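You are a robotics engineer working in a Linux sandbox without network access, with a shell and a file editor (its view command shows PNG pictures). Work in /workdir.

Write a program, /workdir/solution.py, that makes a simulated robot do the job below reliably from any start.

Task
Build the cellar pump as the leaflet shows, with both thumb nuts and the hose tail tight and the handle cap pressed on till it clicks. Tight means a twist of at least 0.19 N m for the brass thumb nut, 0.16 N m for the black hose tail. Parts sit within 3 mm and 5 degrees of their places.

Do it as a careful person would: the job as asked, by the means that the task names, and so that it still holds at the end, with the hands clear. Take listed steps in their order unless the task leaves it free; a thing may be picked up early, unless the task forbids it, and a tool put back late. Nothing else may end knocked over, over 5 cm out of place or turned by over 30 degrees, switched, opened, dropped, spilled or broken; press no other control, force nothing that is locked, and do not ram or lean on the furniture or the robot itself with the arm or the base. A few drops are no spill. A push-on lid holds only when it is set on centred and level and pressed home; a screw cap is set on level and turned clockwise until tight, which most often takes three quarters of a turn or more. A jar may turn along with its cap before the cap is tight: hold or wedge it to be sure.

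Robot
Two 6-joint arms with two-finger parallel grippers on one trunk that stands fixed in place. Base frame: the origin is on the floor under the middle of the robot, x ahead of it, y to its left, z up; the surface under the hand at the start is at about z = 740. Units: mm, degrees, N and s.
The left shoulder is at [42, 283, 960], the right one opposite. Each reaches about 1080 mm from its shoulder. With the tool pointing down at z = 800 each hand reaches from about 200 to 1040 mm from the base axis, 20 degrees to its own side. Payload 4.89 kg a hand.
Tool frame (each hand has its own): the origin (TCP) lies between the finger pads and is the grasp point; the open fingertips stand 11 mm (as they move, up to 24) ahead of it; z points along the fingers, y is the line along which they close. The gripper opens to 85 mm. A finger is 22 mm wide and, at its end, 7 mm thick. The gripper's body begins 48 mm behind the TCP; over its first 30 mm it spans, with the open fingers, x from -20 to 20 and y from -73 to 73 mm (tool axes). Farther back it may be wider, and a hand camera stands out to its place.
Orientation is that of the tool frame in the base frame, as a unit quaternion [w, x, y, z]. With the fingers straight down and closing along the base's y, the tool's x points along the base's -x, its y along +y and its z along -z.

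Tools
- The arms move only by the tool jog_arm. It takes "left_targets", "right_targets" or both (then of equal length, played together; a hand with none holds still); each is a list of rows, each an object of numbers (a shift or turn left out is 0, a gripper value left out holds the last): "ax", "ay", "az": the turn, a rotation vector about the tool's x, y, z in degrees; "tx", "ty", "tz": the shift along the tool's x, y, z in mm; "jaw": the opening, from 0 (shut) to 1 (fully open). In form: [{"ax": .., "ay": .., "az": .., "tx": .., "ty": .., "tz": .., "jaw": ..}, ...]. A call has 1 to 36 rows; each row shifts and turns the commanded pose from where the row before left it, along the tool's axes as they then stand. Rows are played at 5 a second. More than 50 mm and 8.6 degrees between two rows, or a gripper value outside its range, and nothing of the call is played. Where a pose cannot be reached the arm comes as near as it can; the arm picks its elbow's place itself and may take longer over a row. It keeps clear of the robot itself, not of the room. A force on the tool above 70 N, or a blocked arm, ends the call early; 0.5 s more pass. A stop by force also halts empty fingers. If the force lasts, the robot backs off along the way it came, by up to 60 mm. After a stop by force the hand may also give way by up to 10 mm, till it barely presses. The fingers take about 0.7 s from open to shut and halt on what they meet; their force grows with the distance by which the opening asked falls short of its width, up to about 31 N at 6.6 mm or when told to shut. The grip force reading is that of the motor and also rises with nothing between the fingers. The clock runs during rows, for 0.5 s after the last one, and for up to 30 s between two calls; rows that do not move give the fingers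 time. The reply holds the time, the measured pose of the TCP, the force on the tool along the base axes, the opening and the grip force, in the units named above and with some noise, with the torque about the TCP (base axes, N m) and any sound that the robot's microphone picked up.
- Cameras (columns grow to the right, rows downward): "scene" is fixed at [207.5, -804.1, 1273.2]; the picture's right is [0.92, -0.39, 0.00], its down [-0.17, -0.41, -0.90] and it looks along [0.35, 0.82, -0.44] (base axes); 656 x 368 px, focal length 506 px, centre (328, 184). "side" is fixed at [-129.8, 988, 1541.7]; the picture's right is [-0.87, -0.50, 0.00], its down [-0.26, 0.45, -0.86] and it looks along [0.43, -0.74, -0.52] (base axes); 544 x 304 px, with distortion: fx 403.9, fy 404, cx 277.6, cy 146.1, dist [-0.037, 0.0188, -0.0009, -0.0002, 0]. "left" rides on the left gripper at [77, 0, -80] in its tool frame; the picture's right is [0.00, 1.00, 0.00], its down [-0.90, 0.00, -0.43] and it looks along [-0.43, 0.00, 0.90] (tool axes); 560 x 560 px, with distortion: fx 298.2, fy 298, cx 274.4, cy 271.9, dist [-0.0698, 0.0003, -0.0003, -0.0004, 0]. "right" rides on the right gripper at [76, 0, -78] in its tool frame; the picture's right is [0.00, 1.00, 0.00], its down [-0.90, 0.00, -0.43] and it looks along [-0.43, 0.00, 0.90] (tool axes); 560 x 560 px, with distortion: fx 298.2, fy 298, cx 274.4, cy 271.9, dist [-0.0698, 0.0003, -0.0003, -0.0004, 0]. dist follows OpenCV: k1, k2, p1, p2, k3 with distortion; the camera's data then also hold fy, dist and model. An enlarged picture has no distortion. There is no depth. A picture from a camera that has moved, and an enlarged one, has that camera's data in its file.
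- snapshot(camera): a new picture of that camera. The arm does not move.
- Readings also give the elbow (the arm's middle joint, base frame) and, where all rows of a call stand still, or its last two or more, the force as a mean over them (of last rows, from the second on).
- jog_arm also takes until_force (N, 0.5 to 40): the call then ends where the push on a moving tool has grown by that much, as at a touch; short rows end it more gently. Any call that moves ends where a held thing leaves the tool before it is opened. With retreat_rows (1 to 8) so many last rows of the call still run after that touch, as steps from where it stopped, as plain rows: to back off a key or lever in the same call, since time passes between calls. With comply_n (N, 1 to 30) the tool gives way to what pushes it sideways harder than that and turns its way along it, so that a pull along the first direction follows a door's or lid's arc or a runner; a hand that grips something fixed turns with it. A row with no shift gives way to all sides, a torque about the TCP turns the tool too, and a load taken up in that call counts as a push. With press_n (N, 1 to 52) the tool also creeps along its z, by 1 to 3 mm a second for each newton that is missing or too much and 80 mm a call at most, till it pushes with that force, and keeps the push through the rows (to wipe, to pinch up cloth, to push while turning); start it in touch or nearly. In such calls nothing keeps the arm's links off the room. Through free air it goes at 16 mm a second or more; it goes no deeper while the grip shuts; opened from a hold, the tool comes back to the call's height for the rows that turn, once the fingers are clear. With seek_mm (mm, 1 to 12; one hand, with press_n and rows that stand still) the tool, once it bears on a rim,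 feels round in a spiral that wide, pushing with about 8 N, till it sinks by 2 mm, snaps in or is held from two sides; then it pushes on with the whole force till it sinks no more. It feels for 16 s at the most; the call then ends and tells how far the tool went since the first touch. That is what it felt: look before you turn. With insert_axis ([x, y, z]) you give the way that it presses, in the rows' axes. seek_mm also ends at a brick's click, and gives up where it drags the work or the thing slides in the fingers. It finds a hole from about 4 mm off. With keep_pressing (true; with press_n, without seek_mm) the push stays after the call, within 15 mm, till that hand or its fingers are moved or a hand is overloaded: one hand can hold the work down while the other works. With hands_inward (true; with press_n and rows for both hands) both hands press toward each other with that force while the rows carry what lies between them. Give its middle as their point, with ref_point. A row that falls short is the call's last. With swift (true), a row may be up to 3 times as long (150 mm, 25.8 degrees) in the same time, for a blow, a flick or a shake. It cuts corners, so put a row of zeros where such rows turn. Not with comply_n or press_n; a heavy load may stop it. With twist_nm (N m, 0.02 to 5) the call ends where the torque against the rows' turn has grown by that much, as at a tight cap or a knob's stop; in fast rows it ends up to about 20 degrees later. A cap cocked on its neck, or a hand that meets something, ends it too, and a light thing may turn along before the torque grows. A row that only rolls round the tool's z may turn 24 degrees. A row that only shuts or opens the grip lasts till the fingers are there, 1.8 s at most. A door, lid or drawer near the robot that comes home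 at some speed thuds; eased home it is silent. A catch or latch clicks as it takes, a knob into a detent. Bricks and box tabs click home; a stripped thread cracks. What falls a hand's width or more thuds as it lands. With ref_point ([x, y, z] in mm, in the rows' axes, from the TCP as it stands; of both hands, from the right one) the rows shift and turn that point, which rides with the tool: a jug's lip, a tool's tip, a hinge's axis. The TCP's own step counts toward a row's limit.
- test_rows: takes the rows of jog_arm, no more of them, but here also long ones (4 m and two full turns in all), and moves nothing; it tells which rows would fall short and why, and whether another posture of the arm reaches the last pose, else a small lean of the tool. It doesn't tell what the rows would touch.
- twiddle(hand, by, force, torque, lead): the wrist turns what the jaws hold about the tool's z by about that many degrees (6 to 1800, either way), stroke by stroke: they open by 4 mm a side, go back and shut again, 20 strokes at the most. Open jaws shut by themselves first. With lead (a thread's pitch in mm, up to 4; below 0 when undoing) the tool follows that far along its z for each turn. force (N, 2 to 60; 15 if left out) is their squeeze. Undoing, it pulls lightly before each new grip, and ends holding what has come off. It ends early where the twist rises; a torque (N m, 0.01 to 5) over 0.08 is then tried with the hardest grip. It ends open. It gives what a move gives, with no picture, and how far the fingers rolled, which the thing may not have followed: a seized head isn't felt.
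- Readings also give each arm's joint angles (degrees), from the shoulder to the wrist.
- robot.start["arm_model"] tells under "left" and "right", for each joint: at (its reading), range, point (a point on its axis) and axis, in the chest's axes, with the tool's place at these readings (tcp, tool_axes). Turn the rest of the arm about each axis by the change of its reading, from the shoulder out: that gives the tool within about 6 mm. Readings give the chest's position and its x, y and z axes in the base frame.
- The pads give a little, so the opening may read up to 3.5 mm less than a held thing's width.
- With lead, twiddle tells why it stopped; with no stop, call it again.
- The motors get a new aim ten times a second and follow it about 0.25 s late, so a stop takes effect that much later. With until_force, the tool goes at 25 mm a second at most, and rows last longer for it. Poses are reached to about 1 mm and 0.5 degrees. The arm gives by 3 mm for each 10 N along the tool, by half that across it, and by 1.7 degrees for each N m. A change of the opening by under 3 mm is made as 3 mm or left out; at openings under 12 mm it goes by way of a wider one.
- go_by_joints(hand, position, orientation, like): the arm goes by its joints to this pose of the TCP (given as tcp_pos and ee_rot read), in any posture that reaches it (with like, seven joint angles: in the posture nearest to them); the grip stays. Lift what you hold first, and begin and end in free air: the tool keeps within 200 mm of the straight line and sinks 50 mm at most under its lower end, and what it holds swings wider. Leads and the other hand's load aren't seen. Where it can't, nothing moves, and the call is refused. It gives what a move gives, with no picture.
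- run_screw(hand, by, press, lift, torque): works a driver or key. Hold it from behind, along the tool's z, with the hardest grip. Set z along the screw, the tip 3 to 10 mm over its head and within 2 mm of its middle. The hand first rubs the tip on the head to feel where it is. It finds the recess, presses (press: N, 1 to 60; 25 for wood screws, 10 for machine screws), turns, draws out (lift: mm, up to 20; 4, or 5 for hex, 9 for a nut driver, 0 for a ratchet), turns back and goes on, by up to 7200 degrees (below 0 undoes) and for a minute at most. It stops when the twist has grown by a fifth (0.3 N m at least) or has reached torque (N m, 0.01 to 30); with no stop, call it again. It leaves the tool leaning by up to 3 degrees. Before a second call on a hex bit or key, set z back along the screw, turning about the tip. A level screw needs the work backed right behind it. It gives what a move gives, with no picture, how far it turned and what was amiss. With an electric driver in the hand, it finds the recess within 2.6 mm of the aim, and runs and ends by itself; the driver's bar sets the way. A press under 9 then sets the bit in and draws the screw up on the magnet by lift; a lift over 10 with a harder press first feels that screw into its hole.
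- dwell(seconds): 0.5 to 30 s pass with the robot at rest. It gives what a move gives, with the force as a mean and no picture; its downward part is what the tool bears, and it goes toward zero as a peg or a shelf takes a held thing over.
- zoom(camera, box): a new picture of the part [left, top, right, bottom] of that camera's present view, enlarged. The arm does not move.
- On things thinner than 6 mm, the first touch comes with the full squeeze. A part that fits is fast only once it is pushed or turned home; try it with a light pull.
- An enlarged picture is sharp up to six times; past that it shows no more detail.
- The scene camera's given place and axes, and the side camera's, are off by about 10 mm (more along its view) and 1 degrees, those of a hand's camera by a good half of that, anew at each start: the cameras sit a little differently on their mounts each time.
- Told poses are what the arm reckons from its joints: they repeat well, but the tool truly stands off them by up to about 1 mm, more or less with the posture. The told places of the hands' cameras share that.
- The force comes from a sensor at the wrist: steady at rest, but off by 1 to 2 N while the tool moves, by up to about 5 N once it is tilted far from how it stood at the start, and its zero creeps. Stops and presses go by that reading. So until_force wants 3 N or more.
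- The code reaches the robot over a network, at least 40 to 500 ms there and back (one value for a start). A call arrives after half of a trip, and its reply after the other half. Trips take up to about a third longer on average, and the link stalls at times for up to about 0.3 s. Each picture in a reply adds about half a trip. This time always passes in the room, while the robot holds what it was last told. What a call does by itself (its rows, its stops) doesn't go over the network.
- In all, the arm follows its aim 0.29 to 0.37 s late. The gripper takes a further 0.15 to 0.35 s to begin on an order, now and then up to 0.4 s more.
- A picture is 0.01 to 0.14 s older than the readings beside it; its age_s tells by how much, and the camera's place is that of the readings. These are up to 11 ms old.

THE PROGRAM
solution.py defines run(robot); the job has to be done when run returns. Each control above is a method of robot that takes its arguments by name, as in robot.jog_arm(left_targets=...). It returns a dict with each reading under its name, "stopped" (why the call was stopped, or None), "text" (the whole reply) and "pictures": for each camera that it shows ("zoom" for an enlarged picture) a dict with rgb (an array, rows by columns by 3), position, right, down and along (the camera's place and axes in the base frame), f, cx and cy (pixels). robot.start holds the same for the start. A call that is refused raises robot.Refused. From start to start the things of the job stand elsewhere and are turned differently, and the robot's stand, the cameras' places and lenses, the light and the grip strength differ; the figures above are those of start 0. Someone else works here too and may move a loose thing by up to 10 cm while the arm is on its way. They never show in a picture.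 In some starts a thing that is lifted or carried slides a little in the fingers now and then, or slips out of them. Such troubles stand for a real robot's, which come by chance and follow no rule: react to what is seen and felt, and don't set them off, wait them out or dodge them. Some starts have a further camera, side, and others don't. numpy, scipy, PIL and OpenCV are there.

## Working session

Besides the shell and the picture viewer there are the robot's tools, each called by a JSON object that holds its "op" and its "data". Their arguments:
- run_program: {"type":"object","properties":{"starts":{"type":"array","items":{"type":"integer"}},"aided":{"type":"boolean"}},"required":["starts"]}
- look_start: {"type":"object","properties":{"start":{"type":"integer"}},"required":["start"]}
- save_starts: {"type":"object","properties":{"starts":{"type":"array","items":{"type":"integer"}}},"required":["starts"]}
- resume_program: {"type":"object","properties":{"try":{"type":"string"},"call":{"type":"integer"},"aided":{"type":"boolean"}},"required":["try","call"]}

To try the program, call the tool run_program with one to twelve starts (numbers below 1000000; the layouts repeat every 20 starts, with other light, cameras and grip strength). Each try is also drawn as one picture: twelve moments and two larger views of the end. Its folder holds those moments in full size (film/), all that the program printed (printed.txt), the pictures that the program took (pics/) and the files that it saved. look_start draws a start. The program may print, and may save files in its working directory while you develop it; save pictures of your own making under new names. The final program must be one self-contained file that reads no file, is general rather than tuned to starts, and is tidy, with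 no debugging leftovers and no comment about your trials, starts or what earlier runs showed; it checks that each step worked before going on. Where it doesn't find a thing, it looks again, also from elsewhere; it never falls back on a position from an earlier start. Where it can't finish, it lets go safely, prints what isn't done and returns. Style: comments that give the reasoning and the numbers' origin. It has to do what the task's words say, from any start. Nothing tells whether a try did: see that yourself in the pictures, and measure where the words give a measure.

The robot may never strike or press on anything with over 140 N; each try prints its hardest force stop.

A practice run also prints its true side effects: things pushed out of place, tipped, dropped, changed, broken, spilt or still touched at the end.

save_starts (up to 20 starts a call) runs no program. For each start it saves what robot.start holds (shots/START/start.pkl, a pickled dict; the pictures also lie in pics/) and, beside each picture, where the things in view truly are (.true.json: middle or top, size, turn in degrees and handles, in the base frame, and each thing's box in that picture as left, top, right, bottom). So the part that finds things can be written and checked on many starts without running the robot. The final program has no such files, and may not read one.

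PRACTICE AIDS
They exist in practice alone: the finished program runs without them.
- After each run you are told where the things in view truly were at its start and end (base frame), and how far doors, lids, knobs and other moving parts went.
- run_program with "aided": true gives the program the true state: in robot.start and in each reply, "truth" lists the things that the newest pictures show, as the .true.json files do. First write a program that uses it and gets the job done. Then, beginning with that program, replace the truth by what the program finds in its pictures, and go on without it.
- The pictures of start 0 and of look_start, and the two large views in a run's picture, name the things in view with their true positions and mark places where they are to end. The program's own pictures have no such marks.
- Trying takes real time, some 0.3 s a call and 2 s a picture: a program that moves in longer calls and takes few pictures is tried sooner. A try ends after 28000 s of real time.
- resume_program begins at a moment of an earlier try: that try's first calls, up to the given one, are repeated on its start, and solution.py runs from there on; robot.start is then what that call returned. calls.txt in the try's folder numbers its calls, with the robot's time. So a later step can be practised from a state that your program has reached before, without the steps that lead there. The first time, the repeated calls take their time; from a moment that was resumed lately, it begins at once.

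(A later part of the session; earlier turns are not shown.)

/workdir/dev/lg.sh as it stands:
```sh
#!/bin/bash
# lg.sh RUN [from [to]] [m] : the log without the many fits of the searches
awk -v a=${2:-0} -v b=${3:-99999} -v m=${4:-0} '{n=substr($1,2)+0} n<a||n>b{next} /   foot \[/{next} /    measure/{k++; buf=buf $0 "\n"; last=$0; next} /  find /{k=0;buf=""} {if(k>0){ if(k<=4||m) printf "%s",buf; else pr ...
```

{"op": "run_program", "data": {"starts": [24,26,27,28], "aided": true}}

```text
start 24: the program ran to its end; ended at 1414 s after 695 calls; force stops 0; side effects: none; picture: runs/021_start24/film.png
truly, at the start (base frame, mm): slotted strainer ring middle [548.0, 177.0, 762.0], turned -96.0 degrees; yellow pump casing middle [754.0, 272.0, 774.0], turned -178.0 degrees; white ceramic shaft middle [595.0, -145.0, 785.0], turned -90.0 degrees; red impeller middle [674.0, -124.0, 773.0], turned 159.0 degrees; blue sealing ring middle [793.0, 155.0, 765.0], turned -90.0 degrees; pump motor middle [830.0, -314.0, 796.0], turned -111.0 degrees; green valve poppet middle [549.0, -205.0, 766.0], turned -156.0 degrees; brass thumb nut middle [831.0, 58.0, 760.0], turned -155.0 degrees; brass thumb nut middle [800.0, -27.0, 760.0], turned -90.0 degrees; black hose tail middle [638.0, -232.0, 769.0], turned -172.0 degrees; yellow handle cap middle [831.0, -141.0, 774.0], turned 95.0 degrees; pump foot middle [660.0, 5.0, 791.0], turned -90.0 degrees; pump work board middle [700.0, 5.0, 759.0], turned -90.0 degrees
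truly, at the end (base frame, mm): slotted strainer ring middle [660.0, 5.0, 772.0], turned -68.0 degrees; yellow pump casing middle [637.0, 5.0, 804.0], turned -92.0 degrees; red impeller middle [660.0, 5.0, 807.0], turned 156.0 degrees; blue sealing ring middle [661.0, 5.0, 805.0], turned 178.0 degrees; pump motor middle [660.0, 5.0, 853.0], turned -92.0 degrees; green valve poppet middle [592.0, 7.0, 828.0], turned -156.0 degrees; brass thumb nut middle [663.0, 71.0, 823.0], turned 97.0 degrees; brass thumb nut middle [657.0, -61.0, 822.0], turned -179.0 degrees; black hose tail middle [592.0, 7.0, 842.0], turned -107.0 degrees; yellow handle cap middle [660.0, 5.0, 911.0], turned -92.0 degrees
With the sealing ring: the sealing ring is not seen in the fingers.
With the sealing ring: the sealing ring is not seen in the fingers.
With the thumb nut: the thumb nut does not get tight.
The pump is built.
sim 1414 cpu 105 calls 695

start 26: the program ran to its end; ended at 537 s after 190 calls; force stops 0; side effects: none; picture: runs/021_start26/film.png
truly, at the start (base frame, mm): slotted strainer ring middle [605.0, 161.0, 762.0], turned -118.0 degrees; yellow pump casing middle [781.0, 284.0, 774.0], turned -30.0 degrees; white ceramic shaft middle [645.0, -195.0, 785.0], turned -90.0 degrees; red impeller middle [843.0, -199.0, 773.0], turned -167.0 degrees; blue sealing ring middle [843.0, 105.0, 765.0], turned -90.0 degrees; pump motor middle [837.0, -367.0, 796.0], turned 31.0 degrees; green valve poppet middle [573.0, -243.0, 754.0], turned -177.0 degrees; brass thumb nut middle [865.0, 11.0, 760.0], turned -80.0 degrees; brass thumb nut middle [849.0, -261.0, 760.0], turned -3.0 degrees; black hose tail middle [622.0, -315.0, 769.0], turned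 97.0 degrees; yellow handle cap middle [821.0, -113.0, 774.0], turned 117.0 degrees; pump foot middle [710.0, -45.0, 791.0], turned -90.0 degrees; pump work board middle [750.0, -45.0, 759.0], turned -90.0 degrees
truly, at the end (base frame, mm): slotted strainer ring middle [710.0, -46.0, 772.0], turned -88.0 degrees; yellow pump casing middle [687.0, -45.0, 804.0], turned -90.0 degrees; white ceramic shaft middle [710.0, -45.0, 799.0], turned -90.0 degrees; red impeller middle [710.0, -45.0, 807.0], turned -167.0 degrees; blue sealing ring middle [710.0, -44.0, 805.0], turned -176.0 degrees; pump motor middle [813.0, -311.0, 805.0], turned 50.0 degrees; green valve poppet middle [573.0, -243.0, 754.0], turned -177.0 degrees; brass thumb nut middle [865.0, 11.0, 760.0], turned -80.0 degrees; brass thumb nut middle [848.0, -261.0, 761.0], turned -2.0 degrees; black hose tail middle [618.0, -316.0, 769.0], turned 141.0 degrees; yellow handle cap middle [821.0, -113.0, 774.0], turned 117.0 degrees
With the motor: an arm was stopped: stopped in row 10 (right hand): the held thing left the tool; the commanded pose is now the measured one.
With the motor: the motor is not where it was.
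With the motor: the motor is not where it was.
With the motor: the motor is not where it was.
With the motor: the motor is not where it was.
With the motor: the motor is not where it was.
Stopped, as the motor failed 6 times. Not done: motor, thumb nut, thumb nut, valve poppet, hose tail, handle cap
sim 537 cpu 402 calls 190

start 27: the program ran to its end; ended at 1137 s after 477 calls; force stops 0; side effects: none; picture: runs/021_start27/film.png
truly, at the start (base frame, mm): slotted strainer ring middle [524.0, 229.0, 762.0], turned 115.0 degrees; yellow pump casing middle [627.0, 391.0, 774.0], turned -73.0 degrees; white ceramic shaft middle [545.0, -95.0, 785.0], turned -90.0 degrees; red impeller middle [637.0, -126.0, 773.0], turned 76.0 degrees; blue sealing ring middle [743.0, 205.0, 765.0], turned -90.0 degrees; pump motor middle [725.0, -195.0, 796.0], turned -90.0 degrees; green valve poppet middle [570.0, -156.0, 766.0], turned 38.0 degrees; brass thumb nut middle [694.0, 52.0, 760.0], turned -109.0 degrees; brass thumb nut middle [762.0, 114.0, 760.0], turned 118.0 degrees; black hose tail middle [528.0, -221.0, 769.0], turned -46.0 degrees; yellow handle cap middle [770.0, 1.0, 774.0], turned -16.0 degrees; pump foot middle [610.0, 55.0, 791.0], turned -90.0 degrees; pump work board middle [650.0, 55.0, 759.0], turned -90.0 degrees; pump leaflet middle [927.0, 24.0, 873.0], turned -91.0 degrees
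truly, at the end (base frame, mm): slotted strainer ring middle [609.0, 55.0, 772.0], turned 143.0 degrees; yellow pump casing middle [586.0, 56.0, 804.0], turned -92.0 degrees; red impeller middle [609.0, 55.0, 807.0], turned 73.0 degrees; blue sealing ring middle [610.0, 56.0, 805.0], turned -177.0 degrees; pump motor middle [610.0, 55.0, 853.0], turned -91.0 degrees; green valve poppet middle [542.0, 58.0, 828.0], turned 39.0 degrees; brass thumb nut middle [608.0, -11.0, 823.0], turned 170.0 degrees; brass thumb nut middle [612.0, 121.0, 824.0], turned -48.0 degrees; black hose tail middle [542.0, 58.0, 842.0], turned -73.0 degrees; yellow handle cap middle [610.0, 55.0, 911.0], turned -92.0 degrees
With the handle cap: the handle cap is not where it was.
The pump is built.
sim 1137 cpu 87 calls 477

start 28: the program ran to its end; ended at 1049 s after 434 calls; force stops 0; side effects: none; picture: runs/021_start28/film.png
truly, at the start (base frame, mm): slotted strainer ring middle [472.0, 105.0, 762.0], turned 179.0 degrees; yellow pump casing middle [658.0, 203.0, 774.0], turned -15.0 degrees; white ceramic shaft middle [495.0, -245.0, 785.0], turned -90.0 degrees; red impeller middle [563.0, -280.0, 773.0], turned 41.0 degrees; blue sealing ring middle [693.0, 55.0, 765.0], turned -90.0 degrees; pump motor middle [687.0, -433.0, 796.0], turned -112.0 degrees; green valve poppet middle [457.0, -317.0, 766.0], turned -15.0 degrees; brass thumb nut middle [697.0, -116.0, 760.0], turned -170.0 degrees; brass thumb nut middle [648.0, -110.0, 760.0], turned -73.0 degrees; black hose tail middle [518.0, -410.0, 769.0], turned 23.0 degrees; yellow handle cap middle [667.0, -204.0, 774.0], turned -130.0 degrees; pump foot middle [560.0, -95.0, 791.0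], turned -90.0 degrees; pump work board middle [600.0, -95.0, 759.0], turned -90.0 degrees
truly, at the end (base frame, mm): slotted strainer ring middle [560.0, -94.0, 772.0], turned -153.0 degrees; yellow pump casing middle [537.0, -94.0, 804.0], turned -92.0 degrees; white ceramic shaft middle [560.0, -94.0, 799.0], turned -92.0 degrees; red impeller middle [560.0, -95.0, 807.0], turned 39.0 degrees; blue sealing ring middle [559.0, -95.0, 805.0], turned 178.0 degrees; pump motor middle [561.0, -94.0, 853.0], turned -92.0 degrees; green valve poppet middle [492.0, -92.0, 828.0], turned -15.0 degrees; brass thumb nut middle [562.0, -28.0, 823.0], turned -53.0 degrees; brass thumb nut middle [558.0, -160.0, 823.0], turned -135.0 degrees; black hose tail middle [492.0, -92.0, 842.0], turned -63.0 degrees; yellow handle cap middle [561.0, -95.0, 911.0], turned -93.0 degrees
The pump is built.
sim 1049 cpu 77 calls 434
```

```bash
cd /workdir; dev/lg.sh 021_start28 | grep -v "^#[0-9]* [0-9]*s  *measure" | grep -v "survey\|calibrate\| spun" | cut -c1-190
```

```text
#18 27s correction [ 4.01 5.51 10.27 0.44 -0.05 0.13] foot [560.71 -94.67 752.84] [ 0.01 -0.04 -89.95] cost 13.32
#21 38s touch [560.5 -94.1 809.7] [0.2 0.8 0.8]
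#21 38s correction [ 3.98 5.2 10.89 0.45 -0.05 0.13] foot [560.74 -94.63 752.11] [ 0. -0.04 -89.95] cost 14.28
#35 62s correction [ 3.32 -1.68 -1.48 0.15 0.21 0.22] foot [560.35 -94.45 751.8 ] [ 0.11 -0.04 -90.17] cost 11.64
#38 73s touch [560.7 -94.6 809.9] [0.5 0.6 1.1]
#38 73s correction [ 3.3 -1.47 -1.9 0.15 0.21 0.22] foot [560.32 -94.44 752.3 ] [ 0.11 -0.04 -90.17] cost 12.07
#44 79s find casing 0.69 (array([-319.63, 103.17, 21.74]), 0)
#44 79s find motor 0.46 (array([336.82, 127.74, 43.84]), 0)
#44 79s find handle cap 0.58 (array([108.55, 106.33, 21.38]), 1)
#44 79s find impeller 0.68 (array([184.91, 3.46, 21.52]), 0)
#44 79s find hose tail 0.56 (array([318.87, -39.77, 17.84]), 103)
#44 79s find sealing ring 0.74 (array([-150. , 132.05, 13.29]), 0)
#44 79s find strainer ring 0.75 (array([-199.78, -88.63, 9.92]), 0)
#44 79s find thumb nut 0.67 (array([ 20.63, 136.33, 8.04]), 0)
#44 79s find thumb nut 0.65 (array([14.71, 87.41, 8.02]), 0)
#44 79s find valve poppet 0.39 (array([ 222.42, -102.29, 14.53]), 0)
#44 79s grip left [472.28 105.6 776.78 0.01 0.02 -0.17] merit 14.92 of 96
#47 114s find strainer ring 0.74 (array([-199.21, -88.85, 8.62]), 0)
#50 123s closed 58.1 37.5 [-0.2 -0.1 0.6] [471.9 105.4 775.6]
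#52 128s held strainer ring 0.64 [ 0.21 0.47 -0.19] [ 0.27 -0.33 0. ]
#52 128s off [ 0.49 0.08 -39.43] 0.54 grasp [-0.53 -0.21 24.37] [ 0. 0.01 -1. ]
#57 138s lowered True [ 0.22 0.23 -0.88] [-0.3 0.1 0.4] [0.01 0. 0.02]
#59 141s sits strainer ring 0.69 [-0.16 -0.07 -0.47] [-0.36 -0. 0. ]
#59 141s #### checkpoint 0 cpu 37.31 real 208
#59 141s grip left [664.43 224.9 774.17 -0.01 0.02 32.51] merit 14.2 of 16
#61 145s find casing 0.74 (array([-319.9 , 102.67, 21.31]), 0)
#64 155s closed 72.1 37.8 [-0.4 1.5 1.7] [663.3 224.8 775. ]
#66 160s held casing 0.64 [-0.14 -0.25 -0.02] [ 0.09 -0. -0.06]
#66 160s off [ -1.21 0.15 -61.6 ] 0.46 grasp [-0.4 -0.06 23.44] [-0. -0. -1.]
#70 171s lowered True [ 0.4 -0.58 -0.81] [-0.6 0.3 1.7] [0.12 0.01 0.1 ]
#72 174s sits casing 0.75 [ 0.35 0.4 -0.17] [ 1.23 0.04 -0.04]
#72 174s #### checkpoint 1 cpu 40.3 real 262
#72 174s grip right [ 494.89 -244.25 822.9 0. 0. -0.17] merit 16.71 of 192
#75 181s find shaft 0.74 (array([150.28, -64.75, 32.99]), 0)
#79 189s closed 5.9 36.6 [0. 0.3 0.1] [ 496.7 -244.5 820.8]
#83 196s held shaft 0.8 [-0.56 -1.08 1.04] [ 0.01 0.43 -0. ]
#83 196s off [ 0.98 0.1 -35.31] 0.33 grasp [ 1.35 0.56 69.63] [ 0. -0.01 -1. ]
#88 207s lowered True [ 0.14 -0.07 -0.48] [-0.3 0.2 -0.2] [-0.02 -0.05 0.02]
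#91 210s sits shaft 0.72 [ 0.14 -0.16 -0.4 ] [-0.02 -0.07 0. ]
#91 210s #### checkpoint 2 cpu 43.23 real 313
#91 210s grip right [ 563.25 -279.38 800.77 0.06 0.02 -0.17] merit 16.85 of 96
#94 217s find impeller 0.67 (array([185.24, 3.33, 21.37]), 0)
#97 225s closed 19.2 38.2 [ 0.1 -0.1 -0.2] [ 563.1 -280.1 800.8]
#99 229s held impeller 0.66 [-0.15 0.08 -0.32] [0.18 0.01 0. ]
#99 229s off [ -0.33 -1.34 -60.13] 0.3 grasp [-0.54 0.15 49.59] [ 0.01 -0. -1. ]
#101 237s lowered True [-0.51 -0.37 -0.38] [ 0.1 -0.2 0.4] [ 0.03 -0.01 0.02]
#103 240s sits impeller 0.53 [ 0.56 -0.33 0.27] [ 0.79 0.07 -0. ]
#103 240s #### checkpoint 3 cpu 45.62 real 355
#103 240s grip left [692.83 55.18 783.79 0. 0.09 89.83] merit 7.2 of 96
#106 247s find sealing ring 0.86 (array([-150.41, 132.56, 11.66]), 0)
#109 256s closed 40.9 1.4 [-0.5 -0.2 1.5] [693.6 55.8 782.3]
#111 261s held sealing ring 0.76 [ 0.58 0.03 -0.25] [ 0.09 -0.27 0. ]
#111 261s off [ -1.35 -0.8 -45.12] 0.38 grasp [-0.37 0.03 22.12] [ 0.01 -0. -1. ]
#116 270s lowered False 7.46 [ 0.53 -0.54 7.62] [-0.3 -0.2 0.8] 58.8
#118 273s sits sealing ring 0.85 [-0.42 -0.9 -0.43] [-0.04 -0.98 -0. ]
#118 273s #### checkpoint 4 cpu 47.96 real 397
#118 273s grip right [ 687.04 -431.64 826.08 0.03 -0.08 -7.31] merit 16.86 of 96
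#121 279s find motor 0.59 (array([337.99, 128.27, 43.12]), 0)
#124 287s closed 55.6 37.3 [0.3 0.4 0.5] [ 687.5 -433. 825.7]
#126 292s held motor 0.67 [-0.09 0.03 -0.03] [-0.02 0.19 -0.06]
#126 292s off [ 0.8 -0.37 -36.75] 0.34 grasp [-0.12 -0.08 74.53] [-0. 0. -1.]
#128 299s lowered True [ 0.71 -0.36 -0.65] [ 0.3 0. -4.5] [0. 0.06 0.02]
#130 301s sits motor 0.66 [-0.21 -0.73 -0.52] [-0.08 -0.06 0.06]
#130 301s #### checkpoint 5 cpu 51.21 real 441
#130 301s grip right [ 696.59 -115.46 781.48 -0. 0.02 -0.17] merit 12.74 of 192
#132 306s find thumb nut 0.63 (array([ 21.14, 137.29, 6.78]), 1)
#136 314s closed 25.5 37.2 [-0.3 -0.4 0.1] [ 697.6 -116.3 780.2]
#138 320s held thumb nut 0.63 [-0.32 -0.22 -0.7 ] [-0.49 -0.1 0. ]
#138 320s off [ -0.02 -0.01 -27.44] 0.43 grasp [ 0.32 0.32 29.68] [-0.01 0. -1. ]
#142 327s lowered True [-0.03 -0.52 10.24] [ 0.7 -1. 0.3] [0.05 0.09 0.02]
#144 330s sits thumb nut 0.61 [0.24 0.12 4.78] [-0.65 -0.45 0. ]
#146 332s sits thumb nut 0.62 [0.25 0.09 4.9 ] [-0.6 -0.45 -0. ]
#152 370s sits thumb nut 0.59 [0.14 0.03 2.04] [-0.29 0.17 0. ]
#152 370s run down 12 sunk 2.86 left 2.04
#156 396s sits thumb nut 0.62 [-0.12 0.01 0.45] [-0.22 0.6 -0. ]
#156 396s run down 9 sunk 1.6 left 0.45
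#158 402s sits thumb nut 0.6 [-0.02 -0.07 -0.03] [-0.45 0.47 0. ]
#158 402s run down 2 sunk 0.48 left -0.03
#160 408s sits thumb nut 0.59 [ 0.2 -0.08 0.4 ] [-0.67 -0.35 0. ]
#160 408s #### checkpoint 6 cpu 56.05 real 692
#160 408s grip right [ 647.69 -109.4 781.46 -0. 0.01 29.83] merit 9.72 of 92
#162 414s find thumb nut 0.65 (array([14.89, 88.37, 6.84]), 1)
#165 421s closed 25.2 37.6 [0.4 0.2 0.3] [ 648.4 -109. 780.5]
#167 426s held thumb nut 0.62 [ 0.35 -0.11 -0.2 ] [-0.25 -0.2 -0. ]
#167 426s off [ -0.3 -0.32 -27.38] 0.48 grasp [ 0.16 -0.25 30.02] [-0.01 0. -1. ]
#172 435s lowered True [-0.46 0.46 2.98] [-0.1 0.4 -2.3] [ 0.05 -0.07 0.03]
#174 437s sits thumb nut 0.72 [-0.15 0.38 4.64] [ 0.23 -0.1 0. ]
#176 440s sits thumb nut 0.73 [-0.18 0.35 4.62] [ 0.05 -0.2 0. ]
#182 478s sits thumb nut 0.56 [ 0.16 -0.24 2.9 ] [-0.71 -0.2 0. ]
#182 478s run down 12 sunk 1.72 left 2.9
#187 511s sits thumb nut 0.57 [ 0.14 -0.22 0.47] [-0.58 -0.06 0. ]
#187 511s run down 12 sunk 2.44 left 0.47
#189 519s sits thumb nut 0.55 [ 0.1 -0.28 0.02] [-0.65 0.1 0. ]
#189 519s run down 2 sunk 0.45 left 0.02
#191 527s stroke 0.22 held 0.0 done 77.0 now -0.03 [ 0.7 -0.7 0.2] 25.9 False
#193 533s stroke 0.22 held 0.0 done 77.25 now -0.01 [ 0.2 0.1 -0.7] 25.5 False
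#195 540s stroke 0.22 held 0.01 done 76.89 now -0.02 [ 0.6 -0.2 -0.1] 25.5 False
#197 546s ~ jog_arm stopped in row 9 (right hand): the torque grew by the amount asked; the commanded pose is now the measured one
#197 546s stroke 0.22 held 0.01 done 54.02 now -0.18 [ 0.1 0.2 -0.4] 25.2 True
#213 575s drawn up [0.1 0.12 0.13 0.13 0.1 0.12 0.14 0.13 0.07 0.12 0.19 0.17 0.15 0.14 0.13] [ 0.4 -0.1 0.2]
#215 579s ~ jog_arm stopped in row 2 (right hand): the torque grew by the amount asked; the commanded pose is now the measured one
#215 579s stroke 0.22 held 0.08 done 1.16 now -0.1 [ 0.1 -0.7 -0.3] 25.5 True
#231 608s drawn up [0.18 0.16 0.14 0.09 0.03 0.19 0.19 0.24 0.18 0.16 0.11 0.04 0.16 0.16 0.22] [-1.8 2.5 -2.7]
#233 613s sits thumb nut 0.67 [-0.15 -0.02 -0.99] [-0.5 0.39 -0. ]
#233 613s #### checkpoint 7 cpu 61.67 real 1304
#235 619s sits thumb nut 0.59 [ 0.26 0.16 -0.4 ] [-0.7 -0.56 0. ]
#238 629s ~ jog_arm stopped in row 7 (right hand): the torque grew by the amount asked; the commanded pose is now the measured one
#238 629s stroke 0.22 held -0.02 done 33.23 now -0.14 [ 0.8 -0.3 0.1] 25.2 True
#254 657s drawn up [0.07 0.07 0.09 0.08 0.09 0.11 0.1 0.09 0.1 0.1 0.1 0.12 0.12 0.14 0.11] [ 0.7 -0.2 0. ]
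#256 662s ~ jog_arm stopped in row 3 (right hand): the torque grew by the amount asked; the commanded pose is now the measured one
#256 662s stroke 0.22 held -0.02 done 16.16 now -0.16 [-0.1 0. -0.3] 25.2 True
#272 691s drawn up [0.08 0.08 0.09 0.1 0.12 0.12 0.13 0.16 0.18 0.18 0.16 0.17 0.17 0.2 0.18] [ 0.7 -0.3 -0.7]
#274 695s ~ jog_arm stopped in row 3 (right hand): the torque grew by the amount asked; the commanded pose is now the measured one
#274 695s stroke 0.22 held -0.03 done 12.19 now -0.25 [ 0.2 0.2 -0.1] 25.2 True
#290 724s drawn up [0.09 0.1 0.16 0.2 0.17 0.15 0.15 0.14 0.01 0.11 0.17 0.17 0.16 0.12 0.11] [ 0.3 -0.4 0. ]
#292 728s ~ jog_arm stopped in row 2 (right hand): the torque grew by the amount asked; the commanded pose is now the measured one
#292 728s stroke 0.22 held 0.09 done 0.69 now -0.13 [ 0.5 0.3 -0.5] 25.2 True
#308 756s drawn up [0.18 0.19 0.11 0.1 0.05 0.06 0.15 0.18 0.16 0.15 0.15 0.06 0.04 0.16 0.2 ] [ 1.1 -0.6 -0.9]
#310 761s ~ jog_arm stopped in row 3 (right hand): the torque grew by the amount asked; the commanded pose is now the measured one
#310 761s stroke 0.22 held -0.01 done 12.6 now -0.24 [ 0.3 0. -0.4] 25.2 True
#326 789s drawn up [0.05 0.02 0.14 0.21 0.17 0.14 0.15 0.02 0.02 0.15 0.21 0.18 0.15 0.1 0.04] [ 0.9 -0.1 -1. ]
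#328 794s ~ jog_arm stopped in row 2 (right hand): the torque grew by the amount asked; the commanded pose is now the measured one
#328 794s stroke 0.22 held 0.05 done 0.64 now -0.13 [ 0.6 -0.3 -0.5] 25.5 True
#344 822s drawn up [0.18 0.19 0.13 0.08 0.06 0.14 0.19 0.16 0.17 0.13 0.06 0.03 0.13 0.19 0.17] [-0.2 0. -0.1]
#346 827s ~ jog_arm stopped in row 3 (right hand): the torque grew by the amount asked; the commanded pose is now the measured one
#346 827s stroke 0.22 held -0.05 done 9.0 now -0.21 [ 0.1 0.3 -0.7] 25.2 True
#362 856s drawn up [ 0.01 0.16 0.22 0.19 0.18 0.07 0.05 0.08 0.19 0.18 0.22 0.16 0.02 -0.09 0.06] [ 0.8 0.3 -0.8]
#364 860s sits thumb nut 0.63 [ 0.28 0.15 -0.27] [-0.84 -0.43 -0. ]
#364 860s #### checkpoint 6 cpu 63.5 real 2272
#364 860s grip right [ 457.4 -316.55 794.47 -0. 0.02 -0.17] merit 16.93 of 96
#366 865s find valve poppet 0.55 (array([ 222.4 , -102.41, 14.45]), 0)
#369 872s closed 10.1 37.2 [ 0.1 -0.1 -0.6] [ 457.3 -316.5 794.7]
#371 877s held valve poppet 0.42 [0.23 0.23 0.49] [0.2 0.13 0. ]
#371 877s off [ -0.08 1.52 -26.37] 0.25 grasp [-0.79 -0.23 43.17] [ 0.01 -0. -1. ]
#373 883s lowered True [-0.01 -0.31 -0.43] [ 0.5 -0.3 -0.2] [0.05 0.07 0.02]
#375 886s sits valve poppet 0.53 [-0.07 -0.22 -0.75] [0.29 0.17 0. ]
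#375 886s #### checkpoint 9 cpu 67.48 real 2312
#375 886s grip right [ 505.35 -420.47 787.16 -6.03 11.82 -152.97] merit 20.12 of 104
#377 892s find hose tail 0.61 (array([319.44, -40.09, 15.53]), 104)
#380 900s closed 38.5 37.4 [ 0.9 1. -0.5] [ 505.6 -421. 785.5]
#382 904s held hose tail 0.59 [ 0.41 -0.45 -0.11] [0.04 0.05 0. ]
#382 904s hand over [440.9 -93.2 951.9 44.97 -0.12 -90.09] [441.45 -48.1 977.6 -44.87 0.09 -1.11] 16.98
#388 916s closed 19.9 38.0 [-2.8 -0.6 2.8] [441.5 -48.3 978.5]
#394 928s held hose tail 0.49 [-0.18 -0.09 0.04] [-0.16 0.07 0. ]
#394 928s off [ -0.78 1.61 -46. ] 0.28 grasp [ 0.38 -0.18 61.32] [-0. 0. -1.]
#396 936s lowered True [ 0.4 -0.26 6.6 ] [1. 0.2 0.9] [-0.1 0.07 -0.01]
#398 938s sits hose tail 0.47 [-0.22 0.04 6.83] [-0.04 0.02 0. ]
#400 941s sits hose tail 0.47 [-0.22 0.14 7. ] [-0.1 -0.01 0. ]
#406 980s sits hose tail 0.44 [-0.2 -0.14 0.45] [0.03 0.01 0. ]
#406 980s run down 12 sunk 6.55 left 0.45
#408 989s stroke 0.19 held -0.01 done 76.76 now -0.02 [0.1 0. 0.4] 39.5 False
#410 997s stroke 0.19 held -0.02 done 76.87 now 0.05 [0.2 0.1 0.2] 39.5 False
#412 1002s ~ jog_arm stopped in row 3 (left hand): the torque grew by the amount asked; the commanded pose is now the measured one
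#412 1002s stroke 0.19 held -0.01 done 11.73 now -0.23 [0.2 0.1 1. ] 39.5 True
#414 1007s drawn up [0.27] [0.4 0.2 0.8]
#416 1011s sits hose tail 0.46 [-0.21 0.1 0.24] [-0.15 -0.1 -0. ]
#416 1011s #### checkpoint 10 cpu 74.52 real 2593
#416 1011s grip right [ 665.94 -202.94 795.41 -0.92 -1.04 50.25] merit 15.41 of 16
#419 1018s find handle cap 0.78 (array([108.64, 107.92, 19.37]), 0)
#422 1025s closed 8.0 37.4 [0.4 0.2 0.1] [ 668.7 -203.1 793.4]
#424 1030s held handle cap 0.73 [-0.06 0.07 0. ] [0.32 0.21 0.63]
#424 1030s off [ 0.41 0.08 -24.85] 2.18 grasp [ 0.42 0.07 42.28] [-0. -0.01 -1. ]
#429 1038s lowered True [0.23 0.08 1.84] [0.3 0.1 0.1] [0. 0.08 0.02]
#430 1040s pressed 15 [561.8 -93.1 930.9] [-2.7 -0.3 15.3]
#431 1042s ~ jog_arm heard: snap
#431 1042s pressed 28 [561.1 -93.4 929.2] [-6.1 -3.4 26.9]
#433 1045s sits handle cap 0.73 [ 0.03 -0.3 0.2 ] [-0.05 -0.06 -0.43]
#433 1045s #### checkpoint 11 cpu 77.06 real 2649
#433 1045s PRINT The pump is built.
#434 1049s PRINT sim 1049 cpu 77 calls 434
```

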